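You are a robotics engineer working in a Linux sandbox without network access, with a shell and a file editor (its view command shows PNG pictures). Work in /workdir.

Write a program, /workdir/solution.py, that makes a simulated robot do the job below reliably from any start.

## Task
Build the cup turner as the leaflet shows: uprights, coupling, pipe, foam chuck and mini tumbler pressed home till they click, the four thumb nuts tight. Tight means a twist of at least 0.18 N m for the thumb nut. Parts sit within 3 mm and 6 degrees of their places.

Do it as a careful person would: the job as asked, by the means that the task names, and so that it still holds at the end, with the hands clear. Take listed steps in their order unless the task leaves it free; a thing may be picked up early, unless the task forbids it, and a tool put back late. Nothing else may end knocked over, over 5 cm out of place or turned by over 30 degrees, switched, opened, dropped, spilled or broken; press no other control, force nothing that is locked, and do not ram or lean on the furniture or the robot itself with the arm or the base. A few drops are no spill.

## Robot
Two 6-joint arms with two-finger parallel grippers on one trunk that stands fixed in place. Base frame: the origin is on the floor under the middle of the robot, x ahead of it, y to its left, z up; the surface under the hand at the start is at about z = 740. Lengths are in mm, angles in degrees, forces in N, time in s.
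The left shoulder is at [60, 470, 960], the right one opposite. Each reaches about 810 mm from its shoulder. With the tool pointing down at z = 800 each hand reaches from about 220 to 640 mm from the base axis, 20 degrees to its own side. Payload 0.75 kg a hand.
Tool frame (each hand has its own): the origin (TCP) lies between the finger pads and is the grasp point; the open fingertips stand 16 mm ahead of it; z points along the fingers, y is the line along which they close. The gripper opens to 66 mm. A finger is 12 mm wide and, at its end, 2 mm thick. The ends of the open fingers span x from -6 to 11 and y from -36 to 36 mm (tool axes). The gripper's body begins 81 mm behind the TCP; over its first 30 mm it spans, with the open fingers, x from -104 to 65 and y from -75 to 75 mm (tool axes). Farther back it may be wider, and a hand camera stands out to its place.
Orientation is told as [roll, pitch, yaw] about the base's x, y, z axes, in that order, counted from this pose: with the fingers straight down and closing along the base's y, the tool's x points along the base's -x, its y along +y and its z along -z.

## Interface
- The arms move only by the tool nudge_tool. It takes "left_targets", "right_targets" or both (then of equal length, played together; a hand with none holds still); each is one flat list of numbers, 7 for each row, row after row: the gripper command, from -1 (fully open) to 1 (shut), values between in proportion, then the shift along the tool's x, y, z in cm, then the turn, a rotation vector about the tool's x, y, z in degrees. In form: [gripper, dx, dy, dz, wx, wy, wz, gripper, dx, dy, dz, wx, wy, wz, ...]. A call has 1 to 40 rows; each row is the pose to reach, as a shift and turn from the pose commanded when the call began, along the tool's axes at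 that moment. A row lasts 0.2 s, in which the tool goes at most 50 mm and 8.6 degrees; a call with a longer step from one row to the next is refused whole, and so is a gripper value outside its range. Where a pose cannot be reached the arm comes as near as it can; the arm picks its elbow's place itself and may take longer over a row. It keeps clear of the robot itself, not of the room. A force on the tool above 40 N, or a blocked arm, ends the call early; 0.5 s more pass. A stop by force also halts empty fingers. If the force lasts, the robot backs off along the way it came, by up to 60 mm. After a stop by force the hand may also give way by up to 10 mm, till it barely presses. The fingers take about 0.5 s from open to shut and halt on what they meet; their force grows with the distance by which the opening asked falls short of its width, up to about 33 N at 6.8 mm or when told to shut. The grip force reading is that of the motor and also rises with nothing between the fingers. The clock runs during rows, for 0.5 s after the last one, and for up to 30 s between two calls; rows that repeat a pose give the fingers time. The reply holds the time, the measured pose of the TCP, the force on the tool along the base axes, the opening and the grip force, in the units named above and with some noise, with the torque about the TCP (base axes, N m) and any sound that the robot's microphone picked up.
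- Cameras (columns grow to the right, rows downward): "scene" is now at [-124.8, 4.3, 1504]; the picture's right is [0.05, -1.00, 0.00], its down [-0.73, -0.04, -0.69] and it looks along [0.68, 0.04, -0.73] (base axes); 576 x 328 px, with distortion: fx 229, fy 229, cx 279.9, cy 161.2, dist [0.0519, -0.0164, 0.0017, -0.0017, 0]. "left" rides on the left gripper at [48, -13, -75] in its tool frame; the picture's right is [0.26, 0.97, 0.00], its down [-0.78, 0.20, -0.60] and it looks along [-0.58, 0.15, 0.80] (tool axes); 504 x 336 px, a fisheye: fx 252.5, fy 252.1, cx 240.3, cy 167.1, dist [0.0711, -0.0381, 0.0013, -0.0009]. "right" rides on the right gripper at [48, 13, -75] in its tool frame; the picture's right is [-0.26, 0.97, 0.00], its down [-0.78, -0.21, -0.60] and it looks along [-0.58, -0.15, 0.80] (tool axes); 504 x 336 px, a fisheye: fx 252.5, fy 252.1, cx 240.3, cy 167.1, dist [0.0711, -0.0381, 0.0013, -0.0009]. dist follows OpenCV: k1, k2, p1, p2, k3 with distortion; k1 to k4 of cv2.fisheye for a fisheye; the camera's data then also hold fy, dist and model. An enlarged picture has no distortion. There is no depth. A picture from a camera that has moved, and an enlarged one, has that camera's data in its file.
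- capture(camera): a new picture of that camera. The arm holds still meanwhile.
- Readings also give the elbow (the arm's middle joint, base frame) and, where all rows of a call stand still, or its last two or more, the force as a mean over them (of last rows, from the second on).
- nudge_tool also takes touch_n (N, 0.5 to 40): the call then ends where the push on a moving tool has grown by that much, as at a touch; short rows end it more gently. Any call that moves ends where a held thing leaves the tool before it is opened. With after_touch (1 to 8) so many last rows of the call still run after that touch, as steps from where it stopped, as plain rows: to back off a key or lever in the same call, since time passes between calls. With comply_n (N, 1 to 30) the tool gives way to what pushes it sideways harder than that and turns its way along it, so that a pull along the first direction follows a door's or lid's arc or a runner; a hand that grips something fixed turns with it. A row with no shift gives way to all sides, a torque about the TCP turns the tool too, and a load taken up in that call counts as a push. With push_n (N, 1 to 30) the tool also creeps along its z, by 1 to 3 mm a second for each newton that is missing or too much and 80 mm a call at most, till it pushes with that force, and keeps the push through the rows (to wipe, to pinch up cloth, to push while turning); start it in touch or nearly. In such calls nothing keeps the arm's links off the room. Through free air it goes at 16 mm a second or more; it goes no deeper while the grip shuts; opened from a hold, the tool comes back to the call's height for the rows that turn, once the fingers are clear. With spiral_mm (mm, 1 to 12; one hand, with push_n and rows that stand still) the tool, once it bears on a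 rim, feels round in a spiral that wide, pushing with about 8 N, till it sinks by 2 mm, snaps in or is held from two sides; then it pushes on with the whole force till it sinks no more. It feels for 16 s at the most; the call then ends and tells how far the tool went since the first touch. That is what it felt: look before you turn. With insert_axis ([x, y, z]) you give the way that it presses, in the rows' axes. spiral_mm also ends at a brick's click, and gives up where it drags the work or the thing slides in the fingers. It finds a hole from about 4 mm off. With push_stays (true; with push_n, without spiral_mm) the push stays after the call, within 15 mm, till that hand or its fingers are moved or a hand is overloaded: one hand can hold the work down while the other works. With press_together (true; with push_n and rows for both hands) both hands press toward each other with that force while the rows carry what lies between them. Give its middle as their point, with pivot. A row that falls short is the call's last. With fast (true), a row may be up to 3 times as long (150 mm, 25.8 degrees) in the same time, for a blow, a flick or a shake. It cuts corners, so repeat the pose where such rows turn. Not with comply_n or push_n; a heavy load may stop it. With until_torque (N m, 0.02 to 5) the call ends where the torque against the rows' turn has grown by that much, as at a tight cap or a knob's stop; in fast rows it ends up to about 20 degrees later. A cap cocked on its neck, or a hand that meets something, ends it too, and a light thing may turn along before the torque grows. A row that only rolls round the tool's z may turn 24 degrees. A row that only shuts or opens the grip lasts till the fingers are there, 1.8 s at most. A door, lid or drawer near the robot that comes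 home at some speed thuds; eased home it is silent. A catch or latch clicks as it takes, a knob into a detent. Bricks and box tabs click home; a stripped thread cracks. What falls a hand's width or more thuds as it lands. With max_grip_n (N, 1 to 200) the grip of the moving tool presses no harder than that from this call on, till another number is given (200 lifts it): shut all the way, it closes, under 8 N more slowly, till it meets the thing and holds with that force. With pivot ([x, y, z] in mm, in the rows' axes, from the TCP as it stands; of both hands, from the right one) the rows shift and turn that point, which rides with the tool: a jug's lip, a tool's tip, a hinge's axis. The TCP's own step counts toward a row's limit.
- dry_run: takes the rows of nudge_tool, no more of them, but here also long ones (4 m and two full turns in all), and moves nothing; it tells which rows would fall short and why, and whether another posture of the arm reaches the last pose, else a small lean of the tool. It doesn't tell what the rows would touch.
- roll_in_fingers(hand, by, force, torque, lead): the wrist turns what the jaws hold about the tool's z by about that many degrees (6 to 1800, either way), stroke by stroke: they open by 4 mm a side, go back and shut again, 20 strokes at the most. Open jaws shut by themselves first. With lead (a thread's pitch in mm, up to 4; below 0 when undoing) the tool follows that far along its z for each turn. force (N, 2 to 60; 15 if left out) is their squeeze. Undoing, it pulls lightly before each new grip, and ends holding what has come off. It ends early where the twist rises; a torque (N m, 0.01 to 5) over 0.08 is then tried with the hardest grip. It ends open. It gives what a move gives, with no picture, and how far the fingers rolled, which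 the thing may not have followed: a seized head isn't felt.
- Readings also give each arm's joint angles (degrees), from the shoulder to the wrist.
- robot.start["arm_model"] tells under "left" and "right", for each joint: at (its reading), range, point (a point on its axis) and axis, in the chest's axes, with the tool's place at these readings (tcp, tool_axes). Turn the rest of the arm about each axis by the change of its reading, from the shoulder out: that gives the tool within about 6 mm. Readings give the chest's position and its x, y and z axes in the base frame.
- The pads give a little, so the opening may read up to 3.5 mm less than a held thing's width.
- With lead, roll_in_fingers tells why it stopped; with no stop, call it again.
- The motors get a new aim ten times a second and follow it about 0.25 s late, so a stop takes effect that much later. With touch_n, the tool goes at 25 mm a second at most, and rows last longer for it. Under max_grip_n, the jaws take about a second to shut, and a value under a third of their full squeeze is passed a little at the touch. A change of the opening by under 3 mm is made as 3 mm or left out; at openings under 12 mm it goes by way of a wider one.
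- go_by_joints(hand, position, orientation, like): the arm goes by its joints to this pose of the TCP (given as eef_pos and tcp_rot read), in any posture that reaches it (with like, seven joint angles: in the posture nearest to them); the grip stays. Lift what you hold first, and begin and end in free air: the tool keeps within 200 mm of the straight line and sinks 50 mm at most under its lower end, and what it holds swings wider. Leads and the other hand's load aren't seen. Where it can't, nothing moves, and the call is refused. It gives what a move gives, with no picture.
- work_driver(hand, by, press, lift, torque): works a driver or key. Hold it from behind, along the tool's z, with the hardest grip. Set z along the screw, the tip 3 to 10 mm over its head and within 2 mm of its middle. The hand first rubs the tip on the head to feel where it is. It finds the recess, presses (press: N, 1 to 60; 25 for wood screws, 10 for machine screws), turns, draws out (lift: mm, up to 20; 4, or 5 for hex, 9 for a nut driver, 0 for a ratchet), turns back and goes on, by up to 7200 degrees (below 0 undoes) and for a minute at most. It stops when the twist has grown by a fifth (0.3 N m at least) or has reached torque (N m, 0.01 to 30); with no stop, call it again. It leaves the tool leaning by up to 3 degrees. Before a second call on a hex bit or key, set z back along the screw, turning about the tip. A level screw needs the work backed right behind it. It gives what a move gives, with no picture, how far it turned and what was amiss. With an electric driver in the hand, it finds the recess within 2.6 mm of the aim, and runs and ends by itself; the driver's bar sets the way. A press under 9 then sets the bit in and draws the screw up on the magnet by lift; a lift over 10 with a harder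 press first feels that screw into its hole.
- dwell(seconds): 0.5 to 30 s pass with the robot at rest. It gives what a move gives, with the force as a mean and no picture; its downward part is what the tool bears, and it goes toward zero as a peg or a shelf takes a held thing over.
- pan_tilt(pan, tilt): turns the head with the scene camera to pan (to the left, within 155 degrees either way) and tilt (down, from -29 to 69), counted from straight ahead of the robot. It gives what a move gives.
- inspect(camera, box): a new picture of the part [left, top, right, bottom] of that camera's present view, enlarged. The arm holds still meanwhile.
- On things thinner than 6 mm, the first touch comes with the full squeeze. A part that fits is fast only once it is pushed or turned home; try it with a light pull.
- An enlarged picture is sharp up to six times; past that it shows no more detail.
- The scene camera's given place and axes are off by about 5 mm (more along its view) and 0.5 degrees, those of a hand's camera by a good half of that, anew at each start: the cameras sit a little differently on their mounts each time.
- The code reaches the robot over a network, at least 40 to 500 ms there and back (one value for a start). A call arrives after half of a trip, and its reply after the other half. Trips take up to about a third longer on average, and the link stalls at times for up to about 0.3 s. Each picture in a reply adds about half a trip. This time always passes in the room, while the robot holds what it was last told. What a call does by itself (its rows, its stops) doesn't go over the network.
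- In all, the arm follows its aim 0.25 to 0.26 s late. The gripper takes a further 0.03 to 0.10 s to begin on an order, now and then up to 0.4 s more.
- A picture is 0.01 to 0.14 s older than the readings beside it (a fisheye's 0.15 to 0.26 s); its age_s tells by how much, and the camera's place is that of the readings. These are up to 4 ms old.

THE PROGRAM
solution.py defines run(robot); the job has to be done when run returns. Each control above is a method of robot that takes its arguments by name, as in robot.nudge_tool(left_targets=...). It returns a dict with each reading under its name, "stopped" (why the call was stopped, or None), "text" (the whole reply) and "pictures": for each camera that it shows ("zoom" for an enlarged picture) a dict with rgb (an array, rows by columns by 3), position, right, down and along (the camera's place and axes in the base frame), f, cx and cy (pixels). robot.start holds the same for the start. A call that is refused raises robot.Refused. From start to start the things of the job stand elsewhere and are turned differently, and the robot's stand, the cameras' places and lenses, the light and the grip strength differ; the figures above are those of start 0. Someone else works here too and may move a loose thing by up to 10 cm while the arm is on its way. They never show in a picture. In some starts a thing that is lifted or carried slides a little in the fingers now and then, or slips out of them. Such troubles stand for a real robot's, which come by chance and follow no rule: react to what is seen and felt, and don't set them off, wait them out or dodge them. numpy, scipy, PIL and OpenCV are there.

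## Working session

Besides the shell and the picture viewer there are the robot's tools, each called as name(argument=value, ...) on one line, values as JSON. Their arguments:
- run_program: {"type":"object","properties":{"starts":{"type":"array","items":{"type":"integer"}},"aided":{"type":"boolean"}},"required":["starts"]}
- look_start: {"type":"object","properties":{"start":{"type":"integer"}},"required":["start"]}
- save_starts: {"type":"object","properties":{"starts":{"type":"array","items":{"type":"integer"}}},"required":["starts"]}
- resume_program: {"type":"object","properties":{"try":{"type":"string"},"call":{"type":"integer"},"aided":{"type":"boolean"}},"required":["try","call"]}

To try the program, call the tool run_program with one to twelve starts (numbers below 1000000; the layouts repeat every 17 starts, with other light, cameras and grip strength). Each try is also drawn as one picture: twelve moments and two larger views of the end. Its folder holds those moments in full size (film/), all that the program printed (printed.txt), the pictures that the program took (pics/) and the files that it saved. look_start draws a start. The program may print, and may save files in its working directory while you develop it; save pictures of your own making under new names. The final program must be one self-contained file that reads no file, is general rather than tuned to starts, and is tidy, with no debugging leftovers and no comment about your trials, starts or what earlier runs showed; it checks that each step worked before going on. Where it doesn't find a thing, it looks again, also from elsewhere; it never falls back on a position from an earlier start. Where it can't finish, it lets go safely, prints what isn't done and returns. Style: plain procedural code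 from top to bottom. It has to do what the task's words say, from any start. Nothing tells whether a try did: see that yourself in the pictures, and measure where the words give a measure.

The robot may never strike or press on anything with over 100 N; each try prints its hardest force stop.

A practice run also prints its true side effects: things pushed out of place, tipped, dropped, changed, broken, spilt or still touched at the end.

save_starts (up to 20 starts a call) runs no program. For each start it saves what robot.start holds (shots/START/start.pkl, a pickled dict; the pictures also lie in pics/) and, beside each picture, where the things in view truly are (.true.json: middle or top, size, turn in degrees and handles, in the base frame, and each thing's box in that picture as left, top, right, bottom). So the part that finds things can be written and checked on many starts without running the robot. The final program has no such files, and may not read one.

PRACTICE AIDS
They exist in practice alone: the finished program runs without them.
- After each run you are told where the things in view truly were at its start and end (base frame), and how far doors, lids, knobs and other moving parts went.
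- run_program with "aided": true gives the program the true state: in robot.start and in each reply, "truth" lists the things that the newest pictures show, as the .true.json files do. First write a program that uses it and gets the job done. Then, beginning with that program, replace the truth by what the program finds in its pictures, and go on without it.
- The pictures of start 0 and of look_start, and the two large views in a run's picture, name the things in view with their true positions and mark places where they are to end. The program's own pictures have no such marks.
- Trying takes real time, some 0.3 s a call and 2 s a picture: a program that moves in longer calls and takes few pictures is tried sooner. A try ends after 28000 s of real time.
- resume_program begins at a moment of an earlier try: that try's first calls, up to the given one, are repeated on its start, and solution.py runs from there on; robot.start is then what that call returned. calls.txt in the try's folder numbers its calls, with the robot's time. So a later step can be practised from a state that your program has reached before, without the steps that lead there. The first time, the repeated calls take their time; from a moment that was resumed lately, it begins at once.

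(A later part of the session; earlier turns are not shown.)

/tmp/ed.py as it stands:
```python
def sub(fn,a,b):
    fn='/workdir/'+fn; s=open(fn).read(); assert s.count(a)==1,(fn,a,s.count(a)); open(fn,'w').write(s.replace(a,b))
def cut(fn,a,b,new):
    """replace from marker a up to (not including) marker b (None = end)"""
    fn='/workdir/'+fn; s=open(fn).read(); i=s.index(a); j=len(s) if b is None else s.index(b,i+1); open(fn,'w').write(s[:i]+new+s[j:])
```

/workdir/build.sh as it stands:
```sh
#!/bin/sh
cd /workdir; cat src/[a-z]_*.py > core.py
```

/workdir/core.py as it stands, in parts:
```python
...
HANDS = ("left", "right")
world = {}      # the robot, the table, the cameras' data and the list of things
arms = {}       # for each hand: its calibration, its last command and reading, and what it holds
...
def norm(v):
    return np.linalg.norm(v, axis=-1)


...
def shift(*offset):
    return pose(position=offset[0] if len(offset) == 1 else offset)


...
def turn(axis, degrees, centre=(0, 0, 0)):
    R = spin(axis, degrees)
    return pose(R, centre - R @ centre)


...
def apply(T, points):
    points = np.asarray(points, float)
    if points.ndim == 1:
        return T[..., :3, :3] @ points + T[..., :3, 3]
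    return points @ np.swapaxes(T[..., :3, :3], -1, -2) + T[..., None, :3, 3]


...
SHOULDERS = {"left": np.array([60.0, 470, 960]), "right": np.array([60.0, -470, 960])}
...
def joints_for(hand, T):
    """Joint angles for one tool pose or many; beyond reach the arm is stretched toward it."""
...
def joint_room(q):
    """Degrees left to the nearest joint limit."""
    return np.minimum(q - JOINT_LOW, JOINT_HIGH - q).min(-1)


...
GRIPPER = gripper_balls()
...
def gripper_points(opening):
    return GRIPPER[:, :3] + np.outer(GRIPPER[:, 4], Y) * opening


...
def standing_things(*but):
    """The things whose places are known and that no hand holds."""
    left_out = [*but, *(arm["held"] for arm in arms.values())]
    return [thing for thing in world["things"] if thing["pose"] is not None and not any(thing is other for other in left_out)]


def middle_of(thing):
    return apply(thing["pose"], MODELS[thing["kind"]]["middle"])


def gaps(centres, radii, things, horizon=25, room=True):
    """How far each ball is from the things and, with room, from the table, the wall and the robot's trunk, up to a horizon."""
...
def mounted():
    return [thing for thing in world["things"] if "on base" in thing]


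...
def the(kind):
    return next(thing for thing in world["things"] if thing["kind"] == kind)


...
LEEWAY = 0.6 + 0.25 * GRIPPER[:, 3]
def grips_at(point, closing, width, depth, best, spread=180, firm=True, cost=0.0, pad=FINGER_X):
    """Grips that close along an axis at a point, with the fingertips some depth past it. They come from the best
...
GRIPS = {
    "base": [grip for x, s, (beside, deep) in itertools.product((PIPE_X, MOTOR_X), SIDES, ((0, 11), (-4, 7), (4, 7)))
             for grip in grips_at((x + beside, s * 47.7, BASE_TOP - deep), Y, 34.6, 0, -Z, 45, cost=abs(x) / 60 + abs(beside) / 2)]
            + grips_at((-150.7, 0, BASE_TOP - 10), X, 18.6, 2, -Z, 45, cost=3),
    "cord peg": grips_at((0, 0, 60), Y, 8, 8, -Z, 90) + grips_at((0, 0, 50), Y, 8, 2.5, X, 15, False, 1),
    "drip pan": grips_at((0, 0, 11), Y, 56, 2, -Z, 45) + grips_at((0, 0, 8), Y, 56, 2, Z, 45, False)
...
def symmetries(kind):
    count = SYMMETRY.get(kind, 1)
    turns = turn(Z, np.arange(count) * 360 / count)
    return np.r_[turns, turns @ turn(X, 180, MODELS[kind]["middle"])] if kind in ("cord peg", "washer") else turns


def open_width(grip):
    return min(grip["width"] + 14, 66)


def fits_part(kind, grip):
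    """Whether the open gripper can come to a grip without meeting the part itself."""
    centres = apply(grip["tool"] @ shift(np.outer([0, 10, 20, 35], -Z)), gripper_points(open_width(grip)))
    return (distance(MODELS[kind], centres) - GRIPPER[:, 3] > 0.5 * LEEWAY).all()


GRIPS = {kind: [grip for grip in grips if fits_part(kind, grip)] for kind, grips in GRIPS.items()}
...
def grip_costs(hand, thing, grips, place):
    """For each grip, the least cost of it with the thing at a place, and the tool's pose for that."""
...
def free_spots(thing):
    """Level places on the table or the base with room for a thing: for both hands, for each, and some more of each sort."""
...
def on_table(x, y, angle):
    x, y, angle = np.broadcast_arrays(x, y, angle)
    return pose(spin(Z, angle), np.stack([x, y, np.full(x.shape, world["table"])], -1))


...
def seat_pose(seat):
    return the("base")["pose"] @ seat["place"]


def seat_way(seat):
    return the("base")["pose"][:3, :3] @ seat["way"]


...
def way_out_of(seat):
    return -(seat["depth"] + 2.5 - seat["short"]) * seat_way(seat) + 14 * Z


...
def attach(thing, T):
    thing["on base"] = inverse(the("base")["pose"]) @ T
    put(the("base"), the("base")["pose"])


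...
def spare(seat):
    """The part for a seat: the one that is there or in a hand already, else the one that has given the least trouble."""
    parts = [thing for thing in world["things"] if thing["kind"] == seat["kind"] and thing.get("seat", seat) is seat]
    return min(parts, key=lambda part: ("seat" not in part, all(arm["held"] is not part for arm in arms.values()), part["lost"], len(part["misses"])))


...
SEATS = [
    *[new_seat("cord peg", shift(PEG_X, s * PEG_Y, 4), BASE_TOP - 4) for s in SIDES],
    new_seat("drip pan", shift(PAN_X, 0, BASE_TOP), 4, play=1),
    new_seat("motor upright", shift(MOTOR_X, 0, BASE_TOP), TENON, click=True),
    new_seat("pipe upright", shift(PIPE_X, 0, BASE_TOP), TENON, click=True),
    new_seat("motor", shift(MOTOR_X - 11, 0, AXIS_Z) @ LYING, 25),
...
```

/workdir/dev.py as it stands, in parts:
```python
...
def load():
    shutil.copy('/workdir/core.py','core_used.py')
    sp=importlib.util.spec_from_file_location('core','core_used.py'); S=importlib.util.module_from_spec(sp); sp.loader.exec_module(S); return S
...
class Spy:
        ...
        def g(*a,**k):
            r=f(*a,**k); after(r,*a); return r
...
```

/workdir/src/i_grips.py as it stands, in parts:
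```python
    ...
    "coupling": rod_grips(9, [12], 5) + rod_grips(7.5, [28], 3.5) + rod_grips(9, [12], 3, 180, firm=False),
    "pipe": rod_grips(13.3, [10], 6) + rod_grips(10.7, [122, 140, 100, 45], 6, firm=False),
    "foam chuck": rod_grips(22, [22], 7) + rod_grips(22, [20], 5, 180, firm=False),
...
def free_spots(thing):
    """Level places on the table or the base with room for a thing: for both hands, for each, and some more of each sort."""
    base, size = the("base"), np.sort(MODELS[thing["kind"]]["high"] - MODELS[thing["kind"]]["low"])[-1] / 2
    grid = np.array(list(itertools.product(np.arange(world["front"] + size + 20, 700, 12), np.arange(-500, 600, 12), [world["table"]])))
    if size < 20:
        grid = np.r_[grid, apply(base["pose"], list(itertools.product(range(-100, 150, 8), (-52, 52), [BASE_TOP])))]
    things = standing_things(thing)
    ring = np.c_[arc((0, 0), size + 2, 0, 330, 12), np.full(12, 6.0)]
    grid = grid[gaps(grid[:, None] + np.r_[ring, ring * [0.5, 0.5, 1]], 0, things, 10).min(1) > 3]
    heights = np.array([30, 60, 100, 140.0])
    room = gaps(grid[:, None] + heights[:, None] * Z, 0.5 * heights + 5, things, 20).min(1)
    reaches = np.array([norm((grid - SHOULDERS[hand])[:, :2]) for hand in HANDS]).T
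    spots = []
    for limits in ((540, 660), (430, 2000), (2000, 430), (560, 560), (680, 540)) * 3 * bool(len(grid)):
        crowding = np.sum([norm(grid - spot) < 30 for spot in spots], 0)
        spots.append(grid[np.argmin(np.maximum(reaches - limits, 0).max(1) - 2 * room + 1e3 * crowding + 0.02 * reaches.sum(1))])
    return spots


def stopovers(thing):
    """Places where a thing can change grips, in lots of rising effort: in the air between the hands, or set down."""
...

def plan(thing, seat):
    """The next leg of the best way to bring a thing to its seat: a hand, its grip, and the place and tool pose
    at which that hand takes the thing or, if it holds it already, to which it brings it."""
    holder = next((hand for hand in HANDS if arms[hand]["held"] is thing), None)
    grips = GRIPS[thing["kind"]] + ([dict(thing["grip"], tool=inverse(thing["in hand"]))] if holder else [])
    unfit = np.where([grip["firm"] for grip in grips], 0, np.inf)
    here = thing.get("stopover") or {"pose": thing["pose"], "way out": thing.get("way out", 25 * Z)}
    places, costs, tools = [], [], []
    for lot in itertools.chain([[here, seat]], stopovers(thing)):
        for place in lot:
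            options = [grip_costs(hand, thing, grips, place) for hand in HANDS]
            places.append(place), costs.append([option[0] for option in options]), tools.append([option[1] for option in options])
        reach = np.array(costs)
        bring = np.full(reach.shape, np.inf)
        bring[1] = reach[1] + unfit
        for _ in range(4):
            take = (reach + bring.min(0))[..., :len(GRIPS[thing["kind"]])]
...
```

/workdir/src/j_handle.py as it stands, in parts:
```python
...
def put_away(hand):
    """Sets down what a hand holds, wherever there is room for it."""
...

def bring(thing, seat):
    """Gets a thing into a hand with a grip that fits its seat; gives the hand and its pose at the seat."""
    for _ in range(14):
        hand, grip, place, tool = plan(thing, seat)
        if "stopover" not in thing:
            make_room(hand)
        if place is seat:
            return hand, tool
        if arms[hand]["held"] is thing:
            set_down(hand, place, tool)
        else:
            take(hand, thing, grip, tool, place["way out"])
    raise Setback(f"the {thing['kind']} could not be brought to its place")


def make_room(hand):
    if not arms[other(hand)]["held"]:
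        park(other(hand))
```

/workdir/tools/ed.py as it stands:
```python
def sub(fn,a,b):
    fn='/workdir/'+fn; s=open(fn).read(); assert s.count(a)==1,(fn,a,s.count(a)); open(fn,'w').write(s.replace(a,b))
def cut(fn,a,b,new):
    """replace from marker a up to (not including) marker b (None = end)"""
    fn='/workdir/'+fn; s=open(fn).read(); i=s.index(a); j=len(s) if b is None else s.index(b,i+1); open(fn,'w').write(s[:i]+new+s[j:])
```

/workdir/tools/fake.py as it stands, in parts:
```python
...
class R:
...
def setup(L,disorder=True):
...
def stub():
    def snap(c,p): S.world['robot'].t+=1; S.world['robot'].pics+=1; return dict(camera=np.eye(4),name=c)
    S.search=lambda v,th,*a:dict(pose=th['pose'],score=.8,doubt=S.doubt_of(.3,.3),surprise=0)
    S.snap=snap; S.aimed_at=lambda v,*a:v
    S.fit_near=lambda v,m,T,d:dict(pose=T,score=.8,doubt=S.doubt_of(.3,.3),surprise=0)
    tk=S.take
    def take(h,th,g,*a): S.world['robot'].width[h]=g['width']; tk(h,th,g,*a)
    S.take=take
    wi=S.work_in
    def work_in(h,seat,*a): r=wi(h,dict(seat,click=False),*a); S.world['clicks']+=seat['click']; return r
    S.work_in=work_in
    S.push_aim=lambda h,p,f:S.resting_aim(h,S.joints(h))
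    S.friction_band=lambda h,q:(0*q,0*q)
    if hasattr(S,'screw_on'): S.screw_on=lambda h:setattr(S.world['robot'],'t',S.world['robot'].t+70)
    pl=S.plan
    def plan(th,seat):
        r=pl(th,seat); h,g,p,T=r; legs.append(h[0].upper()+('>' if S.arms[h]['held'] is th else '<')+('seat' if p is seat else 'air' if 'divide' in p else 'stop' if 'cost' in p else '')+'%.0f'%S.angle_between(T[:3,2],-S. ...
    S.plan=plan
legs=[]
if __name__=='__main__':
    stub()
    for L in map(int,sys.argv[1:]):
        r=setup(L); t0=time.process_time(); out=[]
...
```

```bash
cd /workdir; cat > /tmp/d1.py <<'E'
import sys; sys.path[:0]=['/workdir','/workdir/tools']
import fake, core as S, numpy as np
from core import *
fake.stub()
def upto(L,k,bx,by):
    r=fake.setup(L); the('base')['pose']=on_table(bx,by,-90)
    for seat in SEATS[:k]:
        th=spare(seat); th.update(seat=seat,slack=False); attach(th,seat_pose(seat)); S.world['clicks']+=seat['click']
    return SEATS[k]
if __name__=='__main__':
  for L,k,bx,by in ((8,9,362,46),(8,16,362,46),(5,9,412,82)):
    seat=upto(L,k,bx,by); th=[t for t in world['things'] if t['kind']=='thumb nut' and 'seat' not in t][1]
    G=GRIPS['thumb nut']; firm=np.array([g['firm'] for g in G])
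    print(L,k,'here R',grip_costs('right',th,G,{'pose':th['pose'],'way out':25*Z})[0])
    for sp in free_spots(th)[:10]:
        pl={'pose':shift(sp),'way out':25*Z}
        cl,cr=grip_costs('left',th,G,pl)[0],grip_costs('right',th,G,pl)[0]
        print(sp,[round(norm((sp-SHOULDERS[h])[:2])) for h in HANDS],'Lfirm',cl[firm].min().round(1),'L',cl.min().round(1),'Rfirm',cr[firm].min().round(1),'R',cr.min().round(1))
E
python /tmp/d1.py
```

```text
8 9 here R [1.9 1.9 inf inf inf inf inf inf inf inf inf inf inf inf inf inf inf inf 4.  3.7 2.9 2.8 2.2 2.2 1.9 1.9 2.2 2.2 2.8 2.9 3.7 4.  inf inf inf inf inf inf inf inf inf inf
 inf inf inf inf inf inf inf inf inf inf inf inf inf inf inf inf inf inf inf inf inf inf inf inf 4.3 4.2 3.4 3.3 2.8 2.7 2.4 2.4 2.7 2.8 3.3 3.4 4.2 4.3 inf inf inf inf
 inf inf inf inf inf inf inf inf inf inf inf inf inf inf inf inf inf inf inf inf inf inf inf inf inf inf inf inf inf inf inf inf]
[491.5  76.  740. ] [584, 696] Lfirm inf L 3.3 Rfirm inf R inf
[335.5 544.  740. ] [285, 1051] Lfirm 2.3 L 2.2 Rfirm inf R inf
[ 335.5 -392.   740. ] [905, 286] Lfirm inf L inf Rfirm 2.3 R 2.2
[310. -94. 762.] [617, 452] Lfirm inf L 3.6 Rfirm 2.0 R 2.0
[ 414. -102.  762.] [673, 511] Lfirm inf L 4.0 Rfirm 2.0 R 2.0
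[467.5 100.  740. ] [550, 701] Lfirm 2.8 L 2.7 Rfirm inf R inf
[335.5 580.  740. ] [297, 1086] Lfirm 2.2 L 2.2 Rfirm inf R inf
[ 335.5 -428.   740. ] [939, 279] Lfirm inf L inf Rfirm 2.3 R 2.2
[467.5  -8.  740. ] [628, 616] Lfirm inf L inf Rfirm inf R 3.3
[455.5 -92.  740. ] [687, 547] Lfirm inf L inf Rfirm 2.4 R 2.4
8 16 here R [2.  2.  inf inf inf inf inf inf inf inf inf inf inf inf inf inf 6.7 inf 4.1 3.6 3.  2.8 2.4 2.2 2.  2.  2.2 2.4 2.8 3.  3.6 4.1 inf 6.7 inf inf inf inf inf inf inf inf
 inf inf inf inf inf inf inf inf inf inf inf inf inf inf inf inf inf inf inf inf inf inf 6.  inf 4.4 4.1 3.4 3.3 2.8 2.7 2.5 2.5 2.7 2.8 3.3 3.4 4.1 4.4 inf 6.  inf inf
 inf inf inf inf inf inf inf inf inf inf inf inf inf inf inf inf inf inf inf inf inf inf inf inf inf inf inf inf inf inf inf inf]
[491.5  76.  740. ] [584, 696] Lfirm inf L 3.3 Rfirm inf R inf
[335.5 544.  740. ] [285, 1051] Lfirm 2.3 L 2.2 Rfirm inf R inf
[ 335.5 -392.   740. ] [905, 286] Lfirm inf L inf Rfirm 2.3 R 2.2
[310. -94. 762.] [617, 452] Lfirm inf L 3.6 Rfirm 2.0 R 2.0
[ 414. -102.  762.] [673, 511] Lfirm inf L inf Rfirm 2.0 R 2.0
[491.5 112.  740. ] [561, 725] Lfirm 2.8 L 2.4 Rfirm inf R inf
[335.5 580.  740. ] [297, 1086] Lfirm 2.2 L 2.2 Rfirm inf R inf
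[ 335.5 -428.   740. ] [939, 279] Lfirm inf L inf Rfirm 2.3 R 2.2
[479.5  -8.  740. ] [636, 624] Lfirm inf L inf Rfirm inf R 3.8
[455.5 -92.  740. ] [687, 547] Lfirm inf L inf Rfirm 2.4 R 2.4
5 9 here R [2.  2.  inf inf inf inf inf inf inf inf inf inf inf inf inf inf inf inf 3.9 3.6 2.8 2.8 2.2 2.3 2.  2.  2.3 2.2 2.8 2.8 3.6 3.9 inf inf inf inf inf inf inf inf inf inf
 inf inf inf inf inf inf inf inf inf inf inf inf inf inf inf inf inf inf inf inf inf inf 6.4 inf 4.3 4.2 3.4 3.3 2.7 2.7 2.5 2.5 2.7 2.7 3.3 3.4 4.2 4.3 inf 6.4 inf inf
 inf inf inf inf inf inf inf inf inf inf inf inf inf inf inf inf inf inf inf inf inf inf inf inf inf inf inf inf inf inf inf inf]
[360. -58. 762.] [607, 510] Lfirm inf L 3.4 Rfirm 2.0 R 2.0
[385.5 316.  740. ] [360, 851] Lfirm 2.0 L 2.0 Rfirm inf R inf
[ 385.5 -344.   740. ] [877, 349] Lfirm inf L inf Rfirm 2.0 R 2.0
[505.5   4.  740. ] [645, 650] Lfirm inf L inf Rfirm inf R inf
[464. -66. 762.] [671, 571] Lfirm inf L 4.0 Rfirm 2.9 R 2.5
[541.5  88.  740. ] [615, 737] Lfirm inf L 4.5 Rfirm inf R inf
[421.5 316.  740. ] [393, 865] Lfirm 2.0 L 2.0 Rfirm inf R inf
[ 385.5 -380.   740. ] [910, 338] Lfirm inf L inf Rfirm 2.0 R 2.0
[505.5 -32.  740. ] [671, 625] Lfirm inf L inf Rfirm inf R 3.8
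[505.5 -68.  740. ] [699, 600] Lfirm inf L inf Rfirm inf R 3.6
```

```bash
cd /workdir; cat > /tmp/e1.py <<'E'
from ed import *
sub('src/i_grips.py','''((540, 660), (430, 2000), (2000, 430), (560, 560), (680, 540)) * 3''','''((550, 570), (430, 2000), (2000, 430), (540, 660), (680, 540)) * 3''')
sub('src/i_grips.py','''np.maximum(reaches - limits, 0).max(1) - 2 * room + 1e3''','''np.maximum(reaches - limits, 0).max(1) - 0.7 * room + 1e3''')
E
PYTHONPATH=/tmp python /tmp/e1.py; ./build.sh; python /tmp/d1.py | grep -v inf.inf.inf; cat > /tmp/d2.py <<'E'
import sys; sys.path[:0]=['/tmp']
from d1 import *
seat=upto(13,12,462,142); th=the('pipe'); G=GRIPS['pipe']; firm=np.array([g['firm'] for g in G])
print(len(G),[(round(g['tool'][2,3]),g['firm']) for g in G][::7])
print('here R',grip_costs('right',th,G,{'pose':th['pose'],'way out':25*Z})[0])
pl={"pose": shift(-seat["short"] * seat_way(seat)) @ seat_pose(seat), "way out": way_out_of(seat)}
for h in HANDS: print('seat',h,grip_costs(h,th,G,pl)[0])
for pl in next(stopovers(th)):
    print(pl['pose'][:3,3],pl['pose'][:3,2]); 
    for h in HANDS: c=grip_costs(h,th,G,pl)[0]; print('  ',h,np.flatnonzero(np.isfinite(c)))
E
python /tmp/d2.py
```

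```text
[310.  18. 762.] [517, 548] Lfirm inf L 3.6 Rfirm inf R 3.4
[335.5 268.  740. ] [342, 788] Lfirm 2.0 L 2.0 Rfirm inf R inf
[ 335.5 -392.   740. ] [905, 286] Lfirm inf L inf Rfirm 2.3 R 2.2
[455.5  76.  740. ] [558, 674] Lfirm inf L 5.1 Rfirm inf R inf
[ 310. -102.  762.] [624, 445] Lfirm inf L 3.7 Rfirm 2.0 R 2.0
[414.  18. 762.] [574, 603] Lfirm inf L inf Rfirm inf R inf
[431.5 268.  740. ] [423, 826] Lfirm 2.0 L 2.0 Rfirm inf R inf
[ 335.5 -428.   740. ] [939, 279] Lfirm inf L inf Rfirm 2.3 R 2.2
[491.5  76.  740. ] [584, 696] Lfirm inf L 3.3 Rfirm inf R inf
[ 414. -102.  762.] [673, 511] Lfirm inf L 4.0 Rfirm 2.0 R 2.0
[310.  18. 762.] [517, 548] Lfirm inf L 3.6 Rfirm inf R 3.4
[335.5 268.  740. ] [342, 788] Lfirm 2.0 L 2.0 Rfirm inf R inf
[ 335.5 -392.   740. ] [905, 286] Lfirm inf L inf Rfirm 2.3 R 2.2
[455.5  76.  740. ] [558, 674] Lfirm inf L inf Rfirm inf R inf
[ 310. -102.  762.] [624, 445] Lfirm inf L 3.7 Rfirm 2.0 R 2.0
[414.  18. 762.] [574, 603] Lfirm inf L inf Rfirm inf R inf
[431.5 268.  740. ] [423, 826] Lfirm 2.0 L 2.0 Rfirm inf R inf
[ 335.5 -428.   740. ] [939, 279] Lfirm inf L inf Rfirm 2.3 R 2.2
[491.5  76.  740. ] [584, 696] Lfirm inf L 3.3 Rfirm inf R inf
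[ 414. -102.  762.] [673, 511] Lfirm inf L inf Rfirm 2.0 R 2.0
[360. -58. 762.] [607, 510] Lfirm inf L 3.4 Rfirm 2.0 R 2.0
[385.5 316.  740. ] [360, 851] Lfirm 2.0 L 2.0 Rfirm inf R inf
[ 385.5 -344.   740. ] [877, 349] Lfirm inf L inf Rfirm 2.0 R 2.0
[360.  54. 762.] [513, 604] Lfirm inf L 3.5 Rfirm inf R 3.5
[464. -66. 762.] [671, 571] Lfirm inf L 4.0 Rfirm 2.9 R 2.5
[505.5  16.  740. ] [636, 659] Lfirm inf L inf Rfirm inf R inf
[421.5 316.  740. ] [393, 865] Lfirm 2.0 L 2.0 Rfirm inf R inf
[ 385.5 -380.   740. ] [910, 338] Lfirm inf L inf Rfirm 2.0 R 2.0
[464.  54. 762.] [580, 662] Lfirm inf L inf Rfirm inf R inf
[505.5 -68.  740. ] [699, 600] Lfirm inf L inf Rfirm inf R 3.6
65 [(5, True), (7, True), (120, False), (122, False), (132, False), (148, False), (100, False), (102, False), (45, False), (47, False)]
here R [inf inf inf inf inf inf inf inf inf inf inf inf inf inf inf inf inf inf inf inf inf inf inf inf inf inf inf inf inf inf inf inf inf inf inf inf inf inf inf inf inf inf
 inf inf inf inf inf inf inf inf inf inf inf inf inf inf inf inf inf inf inf inf inf inf inf]
seat left [inf inf inf inf inf inf 3.6 2.2 3.7 2.4 4.4 3.  inf inf inf inf 3.8 2.3 3.6 2.2 4.1 2.7 5.7 5.7 inf inf inf inf inf 3.9 2.5 3.8 2.4 4.5 3.  6.6 5.3 inf inf inf inf inf
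 inf inf inf inf 4.2 3.  5.5 4.1 inf inf inf inf inf inf 5.1 2.7 4.  2.5 inf inf inf inf inf]
seat right [inf inf inf inf inf inf inf inf inf inf inf inf inf inf inf inf inf inf inf inf inf 5.7 5.4 3.9 5.8 4.3 inf inf inf inf inf inf inf 5.8 4.4 5.3 3.8 5.7 4.3 inf inf inf
 inf inf inf inf inf inf 6.5 5.1 6.8 5.4 inf inf inf inf inf inf inf inf inf inf inf inf inf]
[490.  92. 940.] [ 0. -1.  0.]
   left [ 0  1  2  3  5  7 52 53 55 57]
   right [22 24 25 33 35 37 38]
[490.  66. 940.] [ 0. -1.  0.]
   left [ 0  1  2  3  5 52 53 55]
   right [20 22 23 24 25 31 33 35 36 37 38 48 50 51]
[490. -92. 940.] [0. 1. 0.]
   left [22 24 25 33 35 37 38]
   right [ 0  1  2  3  5  7 52 53 55 57]
[490. -66. 940.] [0. 1. 0.]
   left [20 22 23 24 25 31 33 35 36 37 38 48 50 51]
   right [ 0  1  2  3  5 52 53 55]
[440.  92. 940.] [ 0. -1.  0.]
   left [ 0  1  2  3  5  7 52 53 55 57]
   right [22 24 25 33 35 37 38]
[440.  66. 940.] [ 0. -1.  0.]
   left [ 0  1  2  3  5 52 53 55]
   right [20 22 23 24 25 31 33 35 36 37 38 48 50 51]
[440. -92. 940.] [0. 1. 0.]
   left [22 24 25 33 35 37 38]
   right [ 0  1  2  3  5  7 52 53 55 57]
[440. -66. 940.] [0. 1. 0.]
   left [20 22 23 24 25 31 33 35 36 37 38 48 50 51]
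   right [ 0  1  2  3  5 52 53 55]
[390.  92. 940.] [ 0. -1.  0.]
   left [ 0  1  2  3  5  7 52 53 55 57]
   right [22 24 25 33 35 37 38]
[390.  66. 940.] [ 0. -1.  0.]
   left [ 0  1  2  3  5 52 53 55]
   right [20 22 23 24 25 31 33 35 36 37 38 48 50 51]
[390. -92. 940.] [0. 1. 0.]
   left [22 24 25 33 35 37 38]
   right [ 0  1  2  3  5  7 52 53 55 57]
[390. -66. 940.] [0. 1. 0.]
   left [20 22 23 24 25 31 33 35 36 37 38 48 50 51]
   right [ 0  1  2  3  5 52 53 55]
```

```bash
cd /workdir; cat > /tmp/e1.py <<'E'
from ed import *
sub('src/i_grips.py','''np.maximum(reaches - limits, 0).max(1) - 0.7 * room + 1e3''','''np.maximum(reaches - limits, 0).max(1) - np.minimum(0.5 * room, 4 * room) + 1e3''')
sub('src/i_grips.py','''[122, 140, 100, 45]''','''[122, 140, 100, 45, 175]''')
E
PYTHONPATH=/tmp python /tmp/e1.py; ./build.sh; python /tmp/d1.py | grep -v inf.inf.inf | grep -E '^\[' | grep -v '\[[0-9]*, [0-9][0-9][0-9][0-9]\]'; python /tmp/d2.py | head -4; ls shots/13 shots/13/pics; python - <<'E'
import json,glob
for f in glob.glob('/workdir/shots/13/**/*.true.json',recursive=True):
    d=json.load(open(f)); d=d if isinstance(d,list) else d.get('things',d)
    for t in d:
        if any(k in t['name'] for k in ('pipe','tray','tumbler','foam')): print(f[-22:],t['name'],t.get('centre'),t.get('yaw'))
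E
```

```text
[310. -94. 762.] [617, 452] Lfirm inf L 3.6 Rfirm 2.0 R 2.0
[335.5 268.  740. ] [342, 788] Lfirm 2.0 L 2.0 Rfirm inf R inf
[ 335.5 -392.   740. ] [905, 286] Lfirm inf L inf Rfirm 2.3 R 2.2
[479.5  76.  740. ] [576, 689] Lfirm 3.7 L 3.2 Rfirm inf R inf
[ 414. -102.  762.] [673, 511] Lfirm inf L 4.0 Rfirm 2.0 R 2.0
[467.5   4.  740. ] [619, 625] Lfirm inf L inf Rfirm inf R 3.6
[371.5 268.  740. ] [371, 801] Lfirm 2.0 L 2.0 Rfirm inf R inf
[ 335.5 -428.   740. ] [939, 279] Lfirm inf L inf Rfirm 2.3 R 2.2
[479.5 112.  740. ] [551, 717] Lfirm 2.5 L 2.5 Rfirm inf R inf
[455.5 -92.  740. ] [687, 547] Lfirm inf L inf Rfirm 2.4 R 2.4
[310. -94. 762.] [617, 452] Lfirm inf L 3.6 Rfirm 2.0 R 2.0
[335.5 268.  740. ] [342, 788] Lfirm 2.0 L 2.0 Rfirm inf R inf
[ 335.5 -392.   740. ] [905, 286] Lfirm inf L inf Rfirm 2.3 R 2.2
[479.5  88.  740. ] [567, 698] Lfirm 3.0 L 3.0 Rfirm inf R inf
[ 414. -102.  762.] [673, 511] Lfirm inf L inf Rfirm 2.0 R 2.0
[479.5  16.  740. ] [618, 642] Lfirm inf L inf Rfirm inf R 4.9
[371.5 268.  740. ] [371, 801] Lfirm 2.0 L 2.0 Rfirm inf R inf
[ 335.5 -428.   740. ] [939, 279] Lfirm inf L inf Rfirm 2.3 R 2.2
[515.5  88.  740. ] [594, 720] Lfirm inf L 2.7 Rfirm inf R inf
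[455.5 -92.  740. ] [687, 547] Lfirm inf L inf Rfirm 2.4 R 2.4
[360. -58. 762.] [607, 510] Lfirm inf L 3.4 Rfirm 2.0 R 2.0
[385.5 316.  740. ] [360, 851] Lfirm 2.0 L 2.0 Rfirm inf R inf
[ 385.5 -344.   740. ] [877, 349] Lfirm inf L inf Rfirm 2.0 R 2.0
[529.5  88.  740. ] [605, 729] Lfirm inf L inf Rfirm inf R inf
[464. -66. 762.] [671, 571] Lfirm inf L 4.0 Rfirm 2.9 R 2.5
[505.5  16.  740. ] [636, 659] Lfirm inf L inf Rfirm inf R inf
[421.5 316.  740. ] [393, 865] Lfirm 2.0 L 2.0 Rfirm inf R inf
[ 385.5 -380.   740. ] [910, 338] Lfirm inf L inf Rfirm 2.0 R 2.0
[529.5  52.  740. ] [629, 702] Lfirm inf L inf Rfirm inf R inf
[505.5 -68.  740. ] [699, 600] Lfirm inf L inf Rfirm inf R 3.6
78 [(5, True), (7, True), (120, False), (122, False), (132, False), (148, False), (100, False), (102, False), (45, False), (47, False), (178, False), (180, False)]
here R [inf inf inf inf inf inf inf inf inf inf inf inf inf inf inf inf inf inf inf inf inf inf inf inf inf inf inf inf inf inf inf inf inf inf inf inf inf inf inf inf inf inf
 inf inf inf inf inf inf inf inf inf inf inf inf inf inf inf inf inf inf inf inf inf inf inf inf inf inf inf inf inf inf inf inf inf inf inf inf]
seat left [inf inf inf inf inf inf 3.6 2.2 3.7 2.4 4.4 3.  inf inf inf inf 3.8 2.3 3.6 2.2 4.1 2.7 5.7 5.7 inf inf inf inf inf 3.9 2.5 3.8 2.4 4.5 3.  6.6 5.3 inf inf inf inf inf
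shots/13:
pics
start.pkl

shots/13/pics:
000_left.json
000_left.png
000_left.true.json
000_right.json
000_right.png
000_right.true.json
000_scene.json
000_scene.png
000_scene.true.json
cs/000_scene.true.json pipe clamp [565.0, 468.0, 760.0] -90.0
cs/000_scene.true.json pipe upright [685.0, 468.0, 816.0] -90.0
cs/000_right.true.json pipe clamp [565.0, 468.0, 760.0] -90.0
cs/000_right.true.json pipe upright [685.0, 468.0, 816.0] -90.0
ics/000_left.true.json pipe clamp [565.0, 468.0, 760.0] -90.0
ics/000_left.true.json pipe upright [685.0, 468.0, 816.0] -90.0
```

```bash
cd /workdir; python - <<'E'
import pickle,numpy as np
np.set_printoptions(suppress=True,precision=1)
w,a,c=pickle.load(open('runs/012_start13/state_survey.pkl','rb'))
print(w['front'],w['table'])
for t in w['things']: print(t['kind'],None if t['pose'] is None else (t['pose'][:3,3],t['pose'][:3,2]))
E
cat > /tmp/d3.py <<'E'
import sys; sys.path[:0]=['/tmp']
from d1 import *
seat=upto(13,12,462,142); th=the('pipe'); G=GRIPS['pipe']
print(th['pose'])
tools = th["pose"] @ symmetries('pipe') @ np.array([grip["tool"] for grip in G])[:, None]
for gi,g in enumerate(G):
    T=tools[gi]; r=np.min([joint_room(joints_for('right',shift(o*25*Z)@T@shift(0,0,-b))) for b,o in ((0,0),(45,0),(0,1))],0)
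    k=np.flatnonzero(r>0)
    if len(k):
        gap=gaps(apply(T[k],gripper_points(open_width(g))),GRIPPER[:,3],standing_things(th),20)/LEEWAY
        j=gap.min(1).argmax(); b=gap[j].argmin()
        if gap[j].min()>-.5: print(gi,g['tool'][:3,3].round(),T[k[j],:3,2].round(2),r[k[j]].round(),gap[j].min().round(2),GRIPPER[b])
E
python /tmp/d3.py
```

```text
402.0 739.9234731679745
base (array([590.1, 187.4, 739.9]), array([0., 0., 1.]))
leaflet (array([822.5, 233.5, 739.1]), array([-0., -0.,  1.]))
left tray (array([593.8, 462.1, 739.9]), array([0., 0., 1.]))
right tray (array([ 596.8, -208.6,  739.9]), array([0., 0., 1.]))
motor upright (array([684.7, 543.9, 769.7]), array([-0.,  0.,  1.]))
pipe upright (array([685.7, 472. , 769.7]), array([-0.,  0.,  1.]))
motor (array([684. , 414.8, 777. ]), array([-0., -1.,  0.]))
coupling (array([621.9, 619.7, 746.1]), array([ 0.7, -0.7,  0.2]))
motor clamp (array([575.7, 553.5, 747.4]), array([-0., -0.,  1.]))
pipe clamp (array([564.2, 470.6, 749. ]), array([ 0., -0.,  1.]))
washer (array([470.9, 542.7, 758.9]), array([-0., -0.,  1.]))
washer (array([471.5, 488.8, 759. ]), array([-0., -0.,  1.]))
washer (array([471.9, 434.7, 759. ]), array([-0., -0.,  1.]))
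washer (array([472.4, 380.6, 759. ]), array([-0., -0.,  1.]))
drip pan (array([ 552.1, -158.7,  749.3]), array([-0.,  0.,  1.]))
foam chuck (array([ 638.6, -111.5,  775.3]), array([ 0., -1., -0.]))
tumbler (array([ 637.7, -214.6,  779.1]), array([ 0., -1.,  0.]))
pipe (array([ 719.9, -110.8,  772.6]), array([ 0., -1., -0.]))
cord peg (array([ 549.3, -262.4,  750.9]), array([0., 0., 1.]))
cord peg (array([ 551.1, -298.9,  751. ]), array([0., 0., 1.]))
thumb nut (array([ 409.3, -156. ,  738.8]), array([ 0.1, -0. ,  1. ]))
thumb nut (array([ 464.6, -287.2,  748.8]), array([ 0., -0.,  1.]))
thumb nut (array([ 486.1, -237.7,  752.2]), array([0., 0., 1.]))
thumb nut (array([470.4, -57. , 739.5]), array([0.1, 0. , 1. ]))
[[   0.    1.    0.  709.]
 [  -0.    0.   -1. -112.]
 [  -1.    0.    0.  772.]
 [   0.    0.    0.    1.]]
```

```bash
cd /workdir; sed -i 's/if gap\[j\].min()>-.5:/if gap[j].min()>-3.5:/' /tmp/d3.py; python /tmp/d3.py; grep -n "pipe" shots/13/pics/000_scene.true.json | head; python - <<'E'
import glob,re
for f in glob.glob('/workdir/runs/*start13/*.txt'): print(f)
E
```

```text
[[   0.    1.    0.  709.]
 [  -0.    0.   -1. -112.]
 [  -1.    0.    0.  772.]
 [   0.    0.    0.    1.]]
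18 [-10.   0. 125.] [ 0.7 -0.  -0.7] 4.0 -2.05 [ -9.5 -12.7 -28.    8.2  -0.5]
19 [-10.   0. 119.] [ 0.7 -0.  -0.7] 3.0 -2.05 [ -9.5  12.7 -28.    8.2   0.5]
20 [ -9.   0. 127.] [ 0.5  0.3 -0.8] 1.0 -2.92 [-14.7 -19.5 -54.   12.4  -0.5]
21 [-10.   0. 122.] [ 0.5  0.3 -0.8] 1.0 -2.92 [ 20.7  19.5 -54.   12.4   0.5]
31 [-10.   0. 143.] [ 0.7 -0.  -0.7] 6.0 -2.05 [ -9.5 -12.7 -28.    8.2  -0.5]
32 [-10.   0. 137.] [ 0.7 -0.  -0.7] 5.0 -2.05 [ -9.5  12.7 -28.    8.2   0.5]
33 [ -9.   0. 145.] [ 0.5  0.3 -0.8] 2.0 -2.92 [-14.7 -19.5 -54.   12.4  -0.5]
34 [-10.   0. 140.] [ 0.5  0.3 -0.8] 2.0 -2.92 [ 20.7  19.5 -54.   12.4   0.5]
35 [ -7.   0. 148.] [ 0.4  0.5 -0.8] 1.0 -3.08 [  3.  -19.5 -54.   12.4  -0.5]
36 [-10.   0. 142.] [ 0.4  0.5 -0.8] 1.0 -3.08 [  3.   19.5 -54.   12.4   0.5]
44 [-10.   0. 103.] [ 0.7 -0.  -0.7] 2.0 -2.05 [ -9.5 -12.7 -28.    8.2  -0.5]
45 [-10.   0.  97.] [ 0.7 -0.  -0.7] 1.0 -2.05 [ 15.5  12.7 -28.    8.2   0.5]
48 [ -7.   0. 108.] [ 0.6  0.5 -0.6] 3.0 -3.11 [  3.  -15.9 -40.   10.2  -0.5]
49 [-10.   0. 102.] [ 0.6  0.5 -0.6] 3.0 -3.11 [  3.   15.9 -40.   10.2   0.5]
68 [-10.   0. 175.] [ 0.7 -0.3 -0.7] 1.0 -2.87 [ 15. -42. -86.  16.   0.]
69 [ -9.   0. 170.] [ 0.7 -0.3 -0.7] 1.0 -2.87 [ -9.  42. -86.  16.   0.]
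70 [-10.   0. 178.] [ 0.5 -0.  -0.9] 2.0 -2.22 [  3.  -15.9 -40.   10.2  -0.5]
71 [-10.   0. 172.] [ 0.5 -0.  -0.9] 2.0 -2.22 [-11.9  15.9 -40.   10.2   0.5]
72 [ -9.   0. 180.] [ 0.5  0.3 -0.8] 5.0 -2.09 [ 17.9 -15.9 -40.   10.2  -0.5]
73 [-10.   0. 175.] [ 0.5  0.3 -0.8] 5.0 -2.09 [-11.9  15.9 -40.   10.2   0.5]
74 [ -7.   0. 183.] [ 0.4  0.5 -0.8] 2.0 -0.92 [ 17.9 -15.9 -40.   10.2  -0.5]
75 [-10.   0. 177.] [ 0.4  0.5 -0.8] 3.0 -0.92 [-11.9  15.9 -40.   10.2   0.5]
1:{"time_s": 0.0, "things": [{"name": "turner base", "centre": [591.0, 186.0, 753.0], "size": [320.0, 130.0, 26.0], "yaw": 148.0, "tilt": 0, "foot_top_z": [740.0, 766.0], "box": [257, 122, 324, 166]}, {"name": "motor clamp", "centre": [576.0, 550.0, 767.0], "size": [32.0, 100.0, 36.0], "yaw": -40.0, "tilt": 0, "foot_top_z": [749.0, 785.0], "box": [213, 116, 229, 134]}, {"name": "pipe clamp", "centre": [565.0, 468.0, 760.0], "size": [20.0, 100.0, 22.0], "yaw": -90.0, "tilt": 0, "foot_top_z": [749.0, 771.0], "box": [229, 122, 242, 139]}, {"name": "thick washer", "centre": [473.0, 433.0, 760.0], "size": [17.0, 16.0, 3.0], "yaw": 90.0, "tilt": 0, "foot_top_z": [759.0, 762.0]}, {"name": "thick washer", "centre": [473.0, 379.0, 760.0], "size": [17.0, 16.0, 3.0], "yaw": 90.0, "tilt": 0, "foot_top_z": [759.0, 762.0]}, {"name": "gear motor", "centre": [685.0, 391.0, 777.0], "size": [50.0, 50.0, 42.0], "yaw": 179.0, "tilt": 90, "foot_top_z": [752.0, 802.0], "box": [253, 110, 259, 121]}, {"name": "drip pan", "centre": [550.0, -158.0, 758.0], "size": [110.0, 56.0, 18.0], "yaw": -90.0, "tilt": 0, "foot_top_z": [749.0, 767.0], "box": [352, 155, 380, 170]}, {"name": "cord peg", "centre": [551.0, -264.0, 786.0], "size": [8.0, 8.0, 70.0], "yaw": 90.0, "tilt": 0, "foot_top_z": [751.0, 821.0]}, {"name": "cord peg", "centre":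 [551.0, -300.0, 786.0], "size": [8.0, 8.0, 70.0], "yaw": 90.0, "tilt": 0, "foot_top_z": [751.0, 821.0], "box": [400, 159, 409, 170]}, {"name": "motor upright", "centre": [685.0, 540.0, 823.0], "size": [32.0, 100.0, 149.0], "yaw": -90.0, "tilt": 0, "foot_top_z": [749.0, 898.0], "box": [222, 99, 238, 119]}, {"name": "thumb nut", "centre": [473.0, -58.0, 748.0], "size": [27.0, 31.0, 16.0], "yaw": 154.0, "tilt": 180, "foot_top_z": [740.0, 756.0], "box": [336, 169, 343, 175]}, {"name": "thumb nut", "centre": [410.0, -157.0, 748.0], "size": [27.0, 31.0, 16.0], "yaw": 0.0, "tilt": 180, "foot_top_z": [740.0, 756.0], "box": [359, 186, 367, 193]}, {"name": "pipe upright", "centre": [685.0, 468.0, 816.0], "size": [20.0, 100.0, 135.0], "yaw": -90.0, "tilt": 0, "foot_top_z": [749.0, 884.0], "box": [237, 97, 250, 121]}, {"name": "thumb nut", "centre": [481.0, -236.0, 762.0], "size": [27.0, 31.0, 16.0], "yaw": 90.0, "tilt": 0, "foot_top_z": [754.0, 770.0], "box": [382, 174, 389, 181]}, {"name": "thumb nut", "centre": [460.0, -286.0, 757.0], "size": [27.0, 31.0, 16.0], "yaw": 151.0, "tilt": 0, "foot_top_z": [749.0, 765.0], "box": [394, 182, 403, 189]}, {"name": "brass coupling", "centre": [565.0, 392.0, 770.0], "size": [18.0, 18.0, 32.0], "yaw": 179.0, "tilt": 90, "foot_top_z": [761.0, 779.0], "box": [246, 130, 253, 134]}]}
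/workdir/runs/005_start13/calls.txt
/workdir/runs/005_start13/printed.txt
/workdir/runs/012_start13/log.txt
/workdir/runs/012_start13/calls.txt
/workdir/runs/012_start13/printed.txt
```

View /workdir/shots/13/pics/000_scene.png

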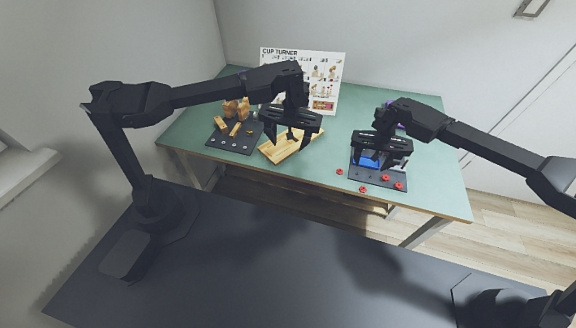

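```bash
cd /workdir; cat > /tmp/d3.py <<'E'
import sys; sys.path[:0]=['/tmp']
from d1 import *
seat=upto(13,12,462,142); th=the('pipe')
for t in world['things']:
    if t['pose'][1,3]<-100 and 'seat' not in t: t['pose']=shift(3,0,0)@t['pose']
res=[]
for z in (170,175,179,73):
  for depth in (3,6):
    for g in grips_at((0,0,z),Y,21.4,depth,X,75,False):
        T=th['pose']@turn(Z,np.arange(0,360,5))@g['tool']
        r=np.min([joint_room(joints_for('right',shift(o*25*Z)@T@shift(0,0,-b))) for b,o in ((0,0),(45,0),(0,1))],0)
        k=np.flatnonzero(r>0)
        if len(k):
            gap=gaps(apply(T[k],gripper_points(open_width(g))),GRIPPER[:,3],standing_things(th),20)/LEEWAY
            j=gap.min(1).argmax(); b=gap[j].argmin()
            res.append((gap[j].min().round(2),z,depth,fits_part('pipe',g),T[k[j],:3,2].round(2).tolist(),r[k[j]].round(),GRIPPER[b].round().tolist()))
for r in sorted(res,reverse=True)[:16]: print(r)
E
python /tmp/d3.py
```

```text
(np.float64(0.51), 179, 3, np.True_, [0.43, 0.5, -0.75], np.float64(3.0), [-12.0, 16.0, -40.0, 10.0, 0.0])
(np.float64(0.51), 179, 3, np.True_, [0.43, 0.5, -0.75], np.float64(2.0), [18.0, -16.0, -40.0, 10.0, -0.0])
(np.float64(0.02), 179, 6, np.True_, [0.43, 0.5, -0.75], np.float64(2.0), [-12.0, 16.0, -40.0, 10.0, 0.0])
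(np.float64(0.02), 179, 6, np.True_, [0.43, 0.5, -0.75], np.float64(1.0), [18.0, -16.0, -40.0, 10.0, -0.0])
(np.float64(-0.09), 179, 3, np.True_, [0.41, 0.26, -0.88], np.float64(1.0), [18.0, -16.0, -40.0, 10.0, -0.0])
(np.float64(-0.09), 179, 3, np.True_, [0.41, 0.26, -0.88], np.float64(1.0), [-12.0, 16.0, -40.0, 10.0, 0.0])
(np.float64(-0.09), 175, 3, np.True_, [0.41, 0.26, -0.88], np.float64(1.0), [18.0, -16.0, -40.0, 10.0, -0.0])
(np.float64(-0.09), 175, 3, np.True_, [0.41, 0.26, -0.88], np.float64(1.0), [-12.0, 16.0, -40.0, 10.0, 0.0])
(np.float64(-0.32), 170, 3, np.True_, [0.41, 0.26, -0.88], np.float64(1.0), [3.0, 16.0, -40.0, 10.0, 0.0])
(np.float64(-0.32), 170, 3, np.True_, [0.41, 0.26, -0.88], np.float64(1.0), [3.0, -16.0, -40.0, 10.0, -0.0])
(np.float64(-0.43), 179, 6, np.True_, [0.41, 0.26, -0.88], np.float64(1.0), [18.0, -16.0, -40.0, 10.0, -0.0])
(np.float64(-0.43), 179, 6, np.True_, [0.41, 0.26, -0.88], np.float64(1.0), [-12.0, 16.0, -40.0, 10.0, 0.0])
(np.float64(-0.43), 175, 6, np.True_, [0.41, 0.26, -0.88], np.float64(0.0), [18.0, -16.0, -40.0, 10.0, -0.0])
(np.float64(-0.43), 175, 6, np.True_, [0.41, 0.26, -0.88], np.float64(0.0), [-12.0, 16.0, -40.0, 10.0, 0.0])
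(np.float64(-0.47), 175, 3, np.True_, [0.43, 0.5, -0.75], np.float64(2.0), [18.0, -16.0, -40.0, 10.0, -0.0])
(np.float64(-0.47), 175, 3, np.True_, [0.43, 0.5, -0.75], np.float64(2.0), [-12.0, 16.0, -40.0, 10.0, 0.0])
```

```bash
cd /workdir; cat > /tmp/e1.py <<'E'
from ed import *
sub('src/i_grips.py','''def plan(thing, seat):''','''def lying_place(thing):
    return thing.get("stopover") or {"pose": thing["pose"], "way out": thing.get("way out", 25 * Z)}


def easiest_grip(thing):
    """The hand, the grip and the tool's pose with which a thing is best taken where it lies, or None."""
    grips = GRIPS[thing["kind"]]
    costs, tools = zip(*[grip_costs(hand, thing, grips, lying_place(thing)) for hand in HANDS])
    h, g = np.unravel_index(np.argmin(costs), np.shape(costs))
    return (HANDS[h], grips[g], tools[h][g]) if np.isfinite(costs[h][g]) else None


def plan(thing, seat):''')
sub('src/i_grips.py','''    here = thing.get("stopover") or {"pose": thing["pose"], "way out": thing.get("way out", 25 * Z)}
    places, costs, tools = [], [], []
''','''    here, places, costs, tools = lying_place(thing), [], [], []
''')
sub('src/j_handle.py','''def bring(thing, seat):
    """Gets a thing into a hand with a grip that fits its seat; gives the hand and its pose at the seat."""
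    for _ in range(14):
''','''def in_the_way(thing):
    """The loose part that keeps the hands from a thing, if there is one."""
    if any(arm["held"] for arm in arms.values()) or easiest_grip(thing):
        return None
    for part in standing_things(thing, the("base"), *mounted()):
        if part["kind"] in GRIPS and easiest_grip(part):
            place, part["pose"] = part["pose"], None
            freed, part["pose"] = easiest_grip(thing), place
            if freed:
                return part
    return None


def set_aside(part):
    hand, grip, tool = easiest_grip(part)
    make_room(hand)
    take(hand, part, grip, tool, 25 * Z)
    put_away(hand)


def bring(thing, seat):
    """Gets a thing into a hand with a grip that fits its seat; gives the hand and its pose at the seat."""
    for _ in range(14):
        if part := in_the_way(thing):
            set_aside(part)
            continue
''')
sub('tools/fake.py','''    S.plan=plan
''','''    S.plan=plan
    sa=S.set_aside
    def set_aside(p): sa(p); legs.append('ASIDE %s %s'%(p['kind'],S.middle_of(p).round()))
    S.set_aside=set_aside
''')
sub('src/i_grips.py','''[122, 140, 100, 45, 175]''','''[122, 140, 100, 45, 174]''')
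E
PYTHONPATH=/tmp python /tmp/e1.py; ./build.sh;  (python tools/fake.py 13 > /tmp/f1.txt 2>&1 &  python tools/fake.py 8 > /tmp/f2.txt 2>&1; wait); cat /tmp/f1.txt /tmp/f2.txt
```

```text
13 t 1394 calls 441 pics 114 cpu 117 BASE [462. 142.] | cord peg R<0 R>air90 L<air90 L>seat0 | cord peg R<0 R>air90 L<air90 L>seat0 | drip pan R<30 R>seat30 | motor upright L<30 L>stop30 L<0 L>seat0 | pipe upright L<15 L>seat15 | motor L<30 L>seat0 | thumb nut R<15 R>stop15 L<0 L>seat0 | thumb nut R<0 R>air90 L<air90 L>seat0 | pipe ASIDE tumbler [ 461. -380.  766.] R<41 R>air33 L<air15 L>seat0 | thumb nut R<15 R>stop15 L<0 L>seat0 | BASE [462.  82.] | thumb nut R<0 R>stop0 L<30 L>stop30 L<0 L>seat0 | foam chuck R<33 R>stop30 R<15 R>seat21 | tumbler R<0 R>seat30
8 t 1322 calls 423 pics 108 cpu 88 BASE [362.  46.] | cord peg R<30 R>seat30 | cord peg R<15 R>seat15 | motor upright L<30 L>stop60 L<0 L>seat0 | thumb nut R<0 R>stop0 L<15 L>stop15 L<0 L>seat0 | thumb nut R<0 R>stop0 L<15 L>stop15 L<0 L>seat0 | pipe R<33 R>seat30 | thumb nut R<0 R>stop0 L<15 L>stop15 L<0 L>seat0 | thumb nut R<0 R>stop0 L<15 L>stop15 L<0 L>seat0
```

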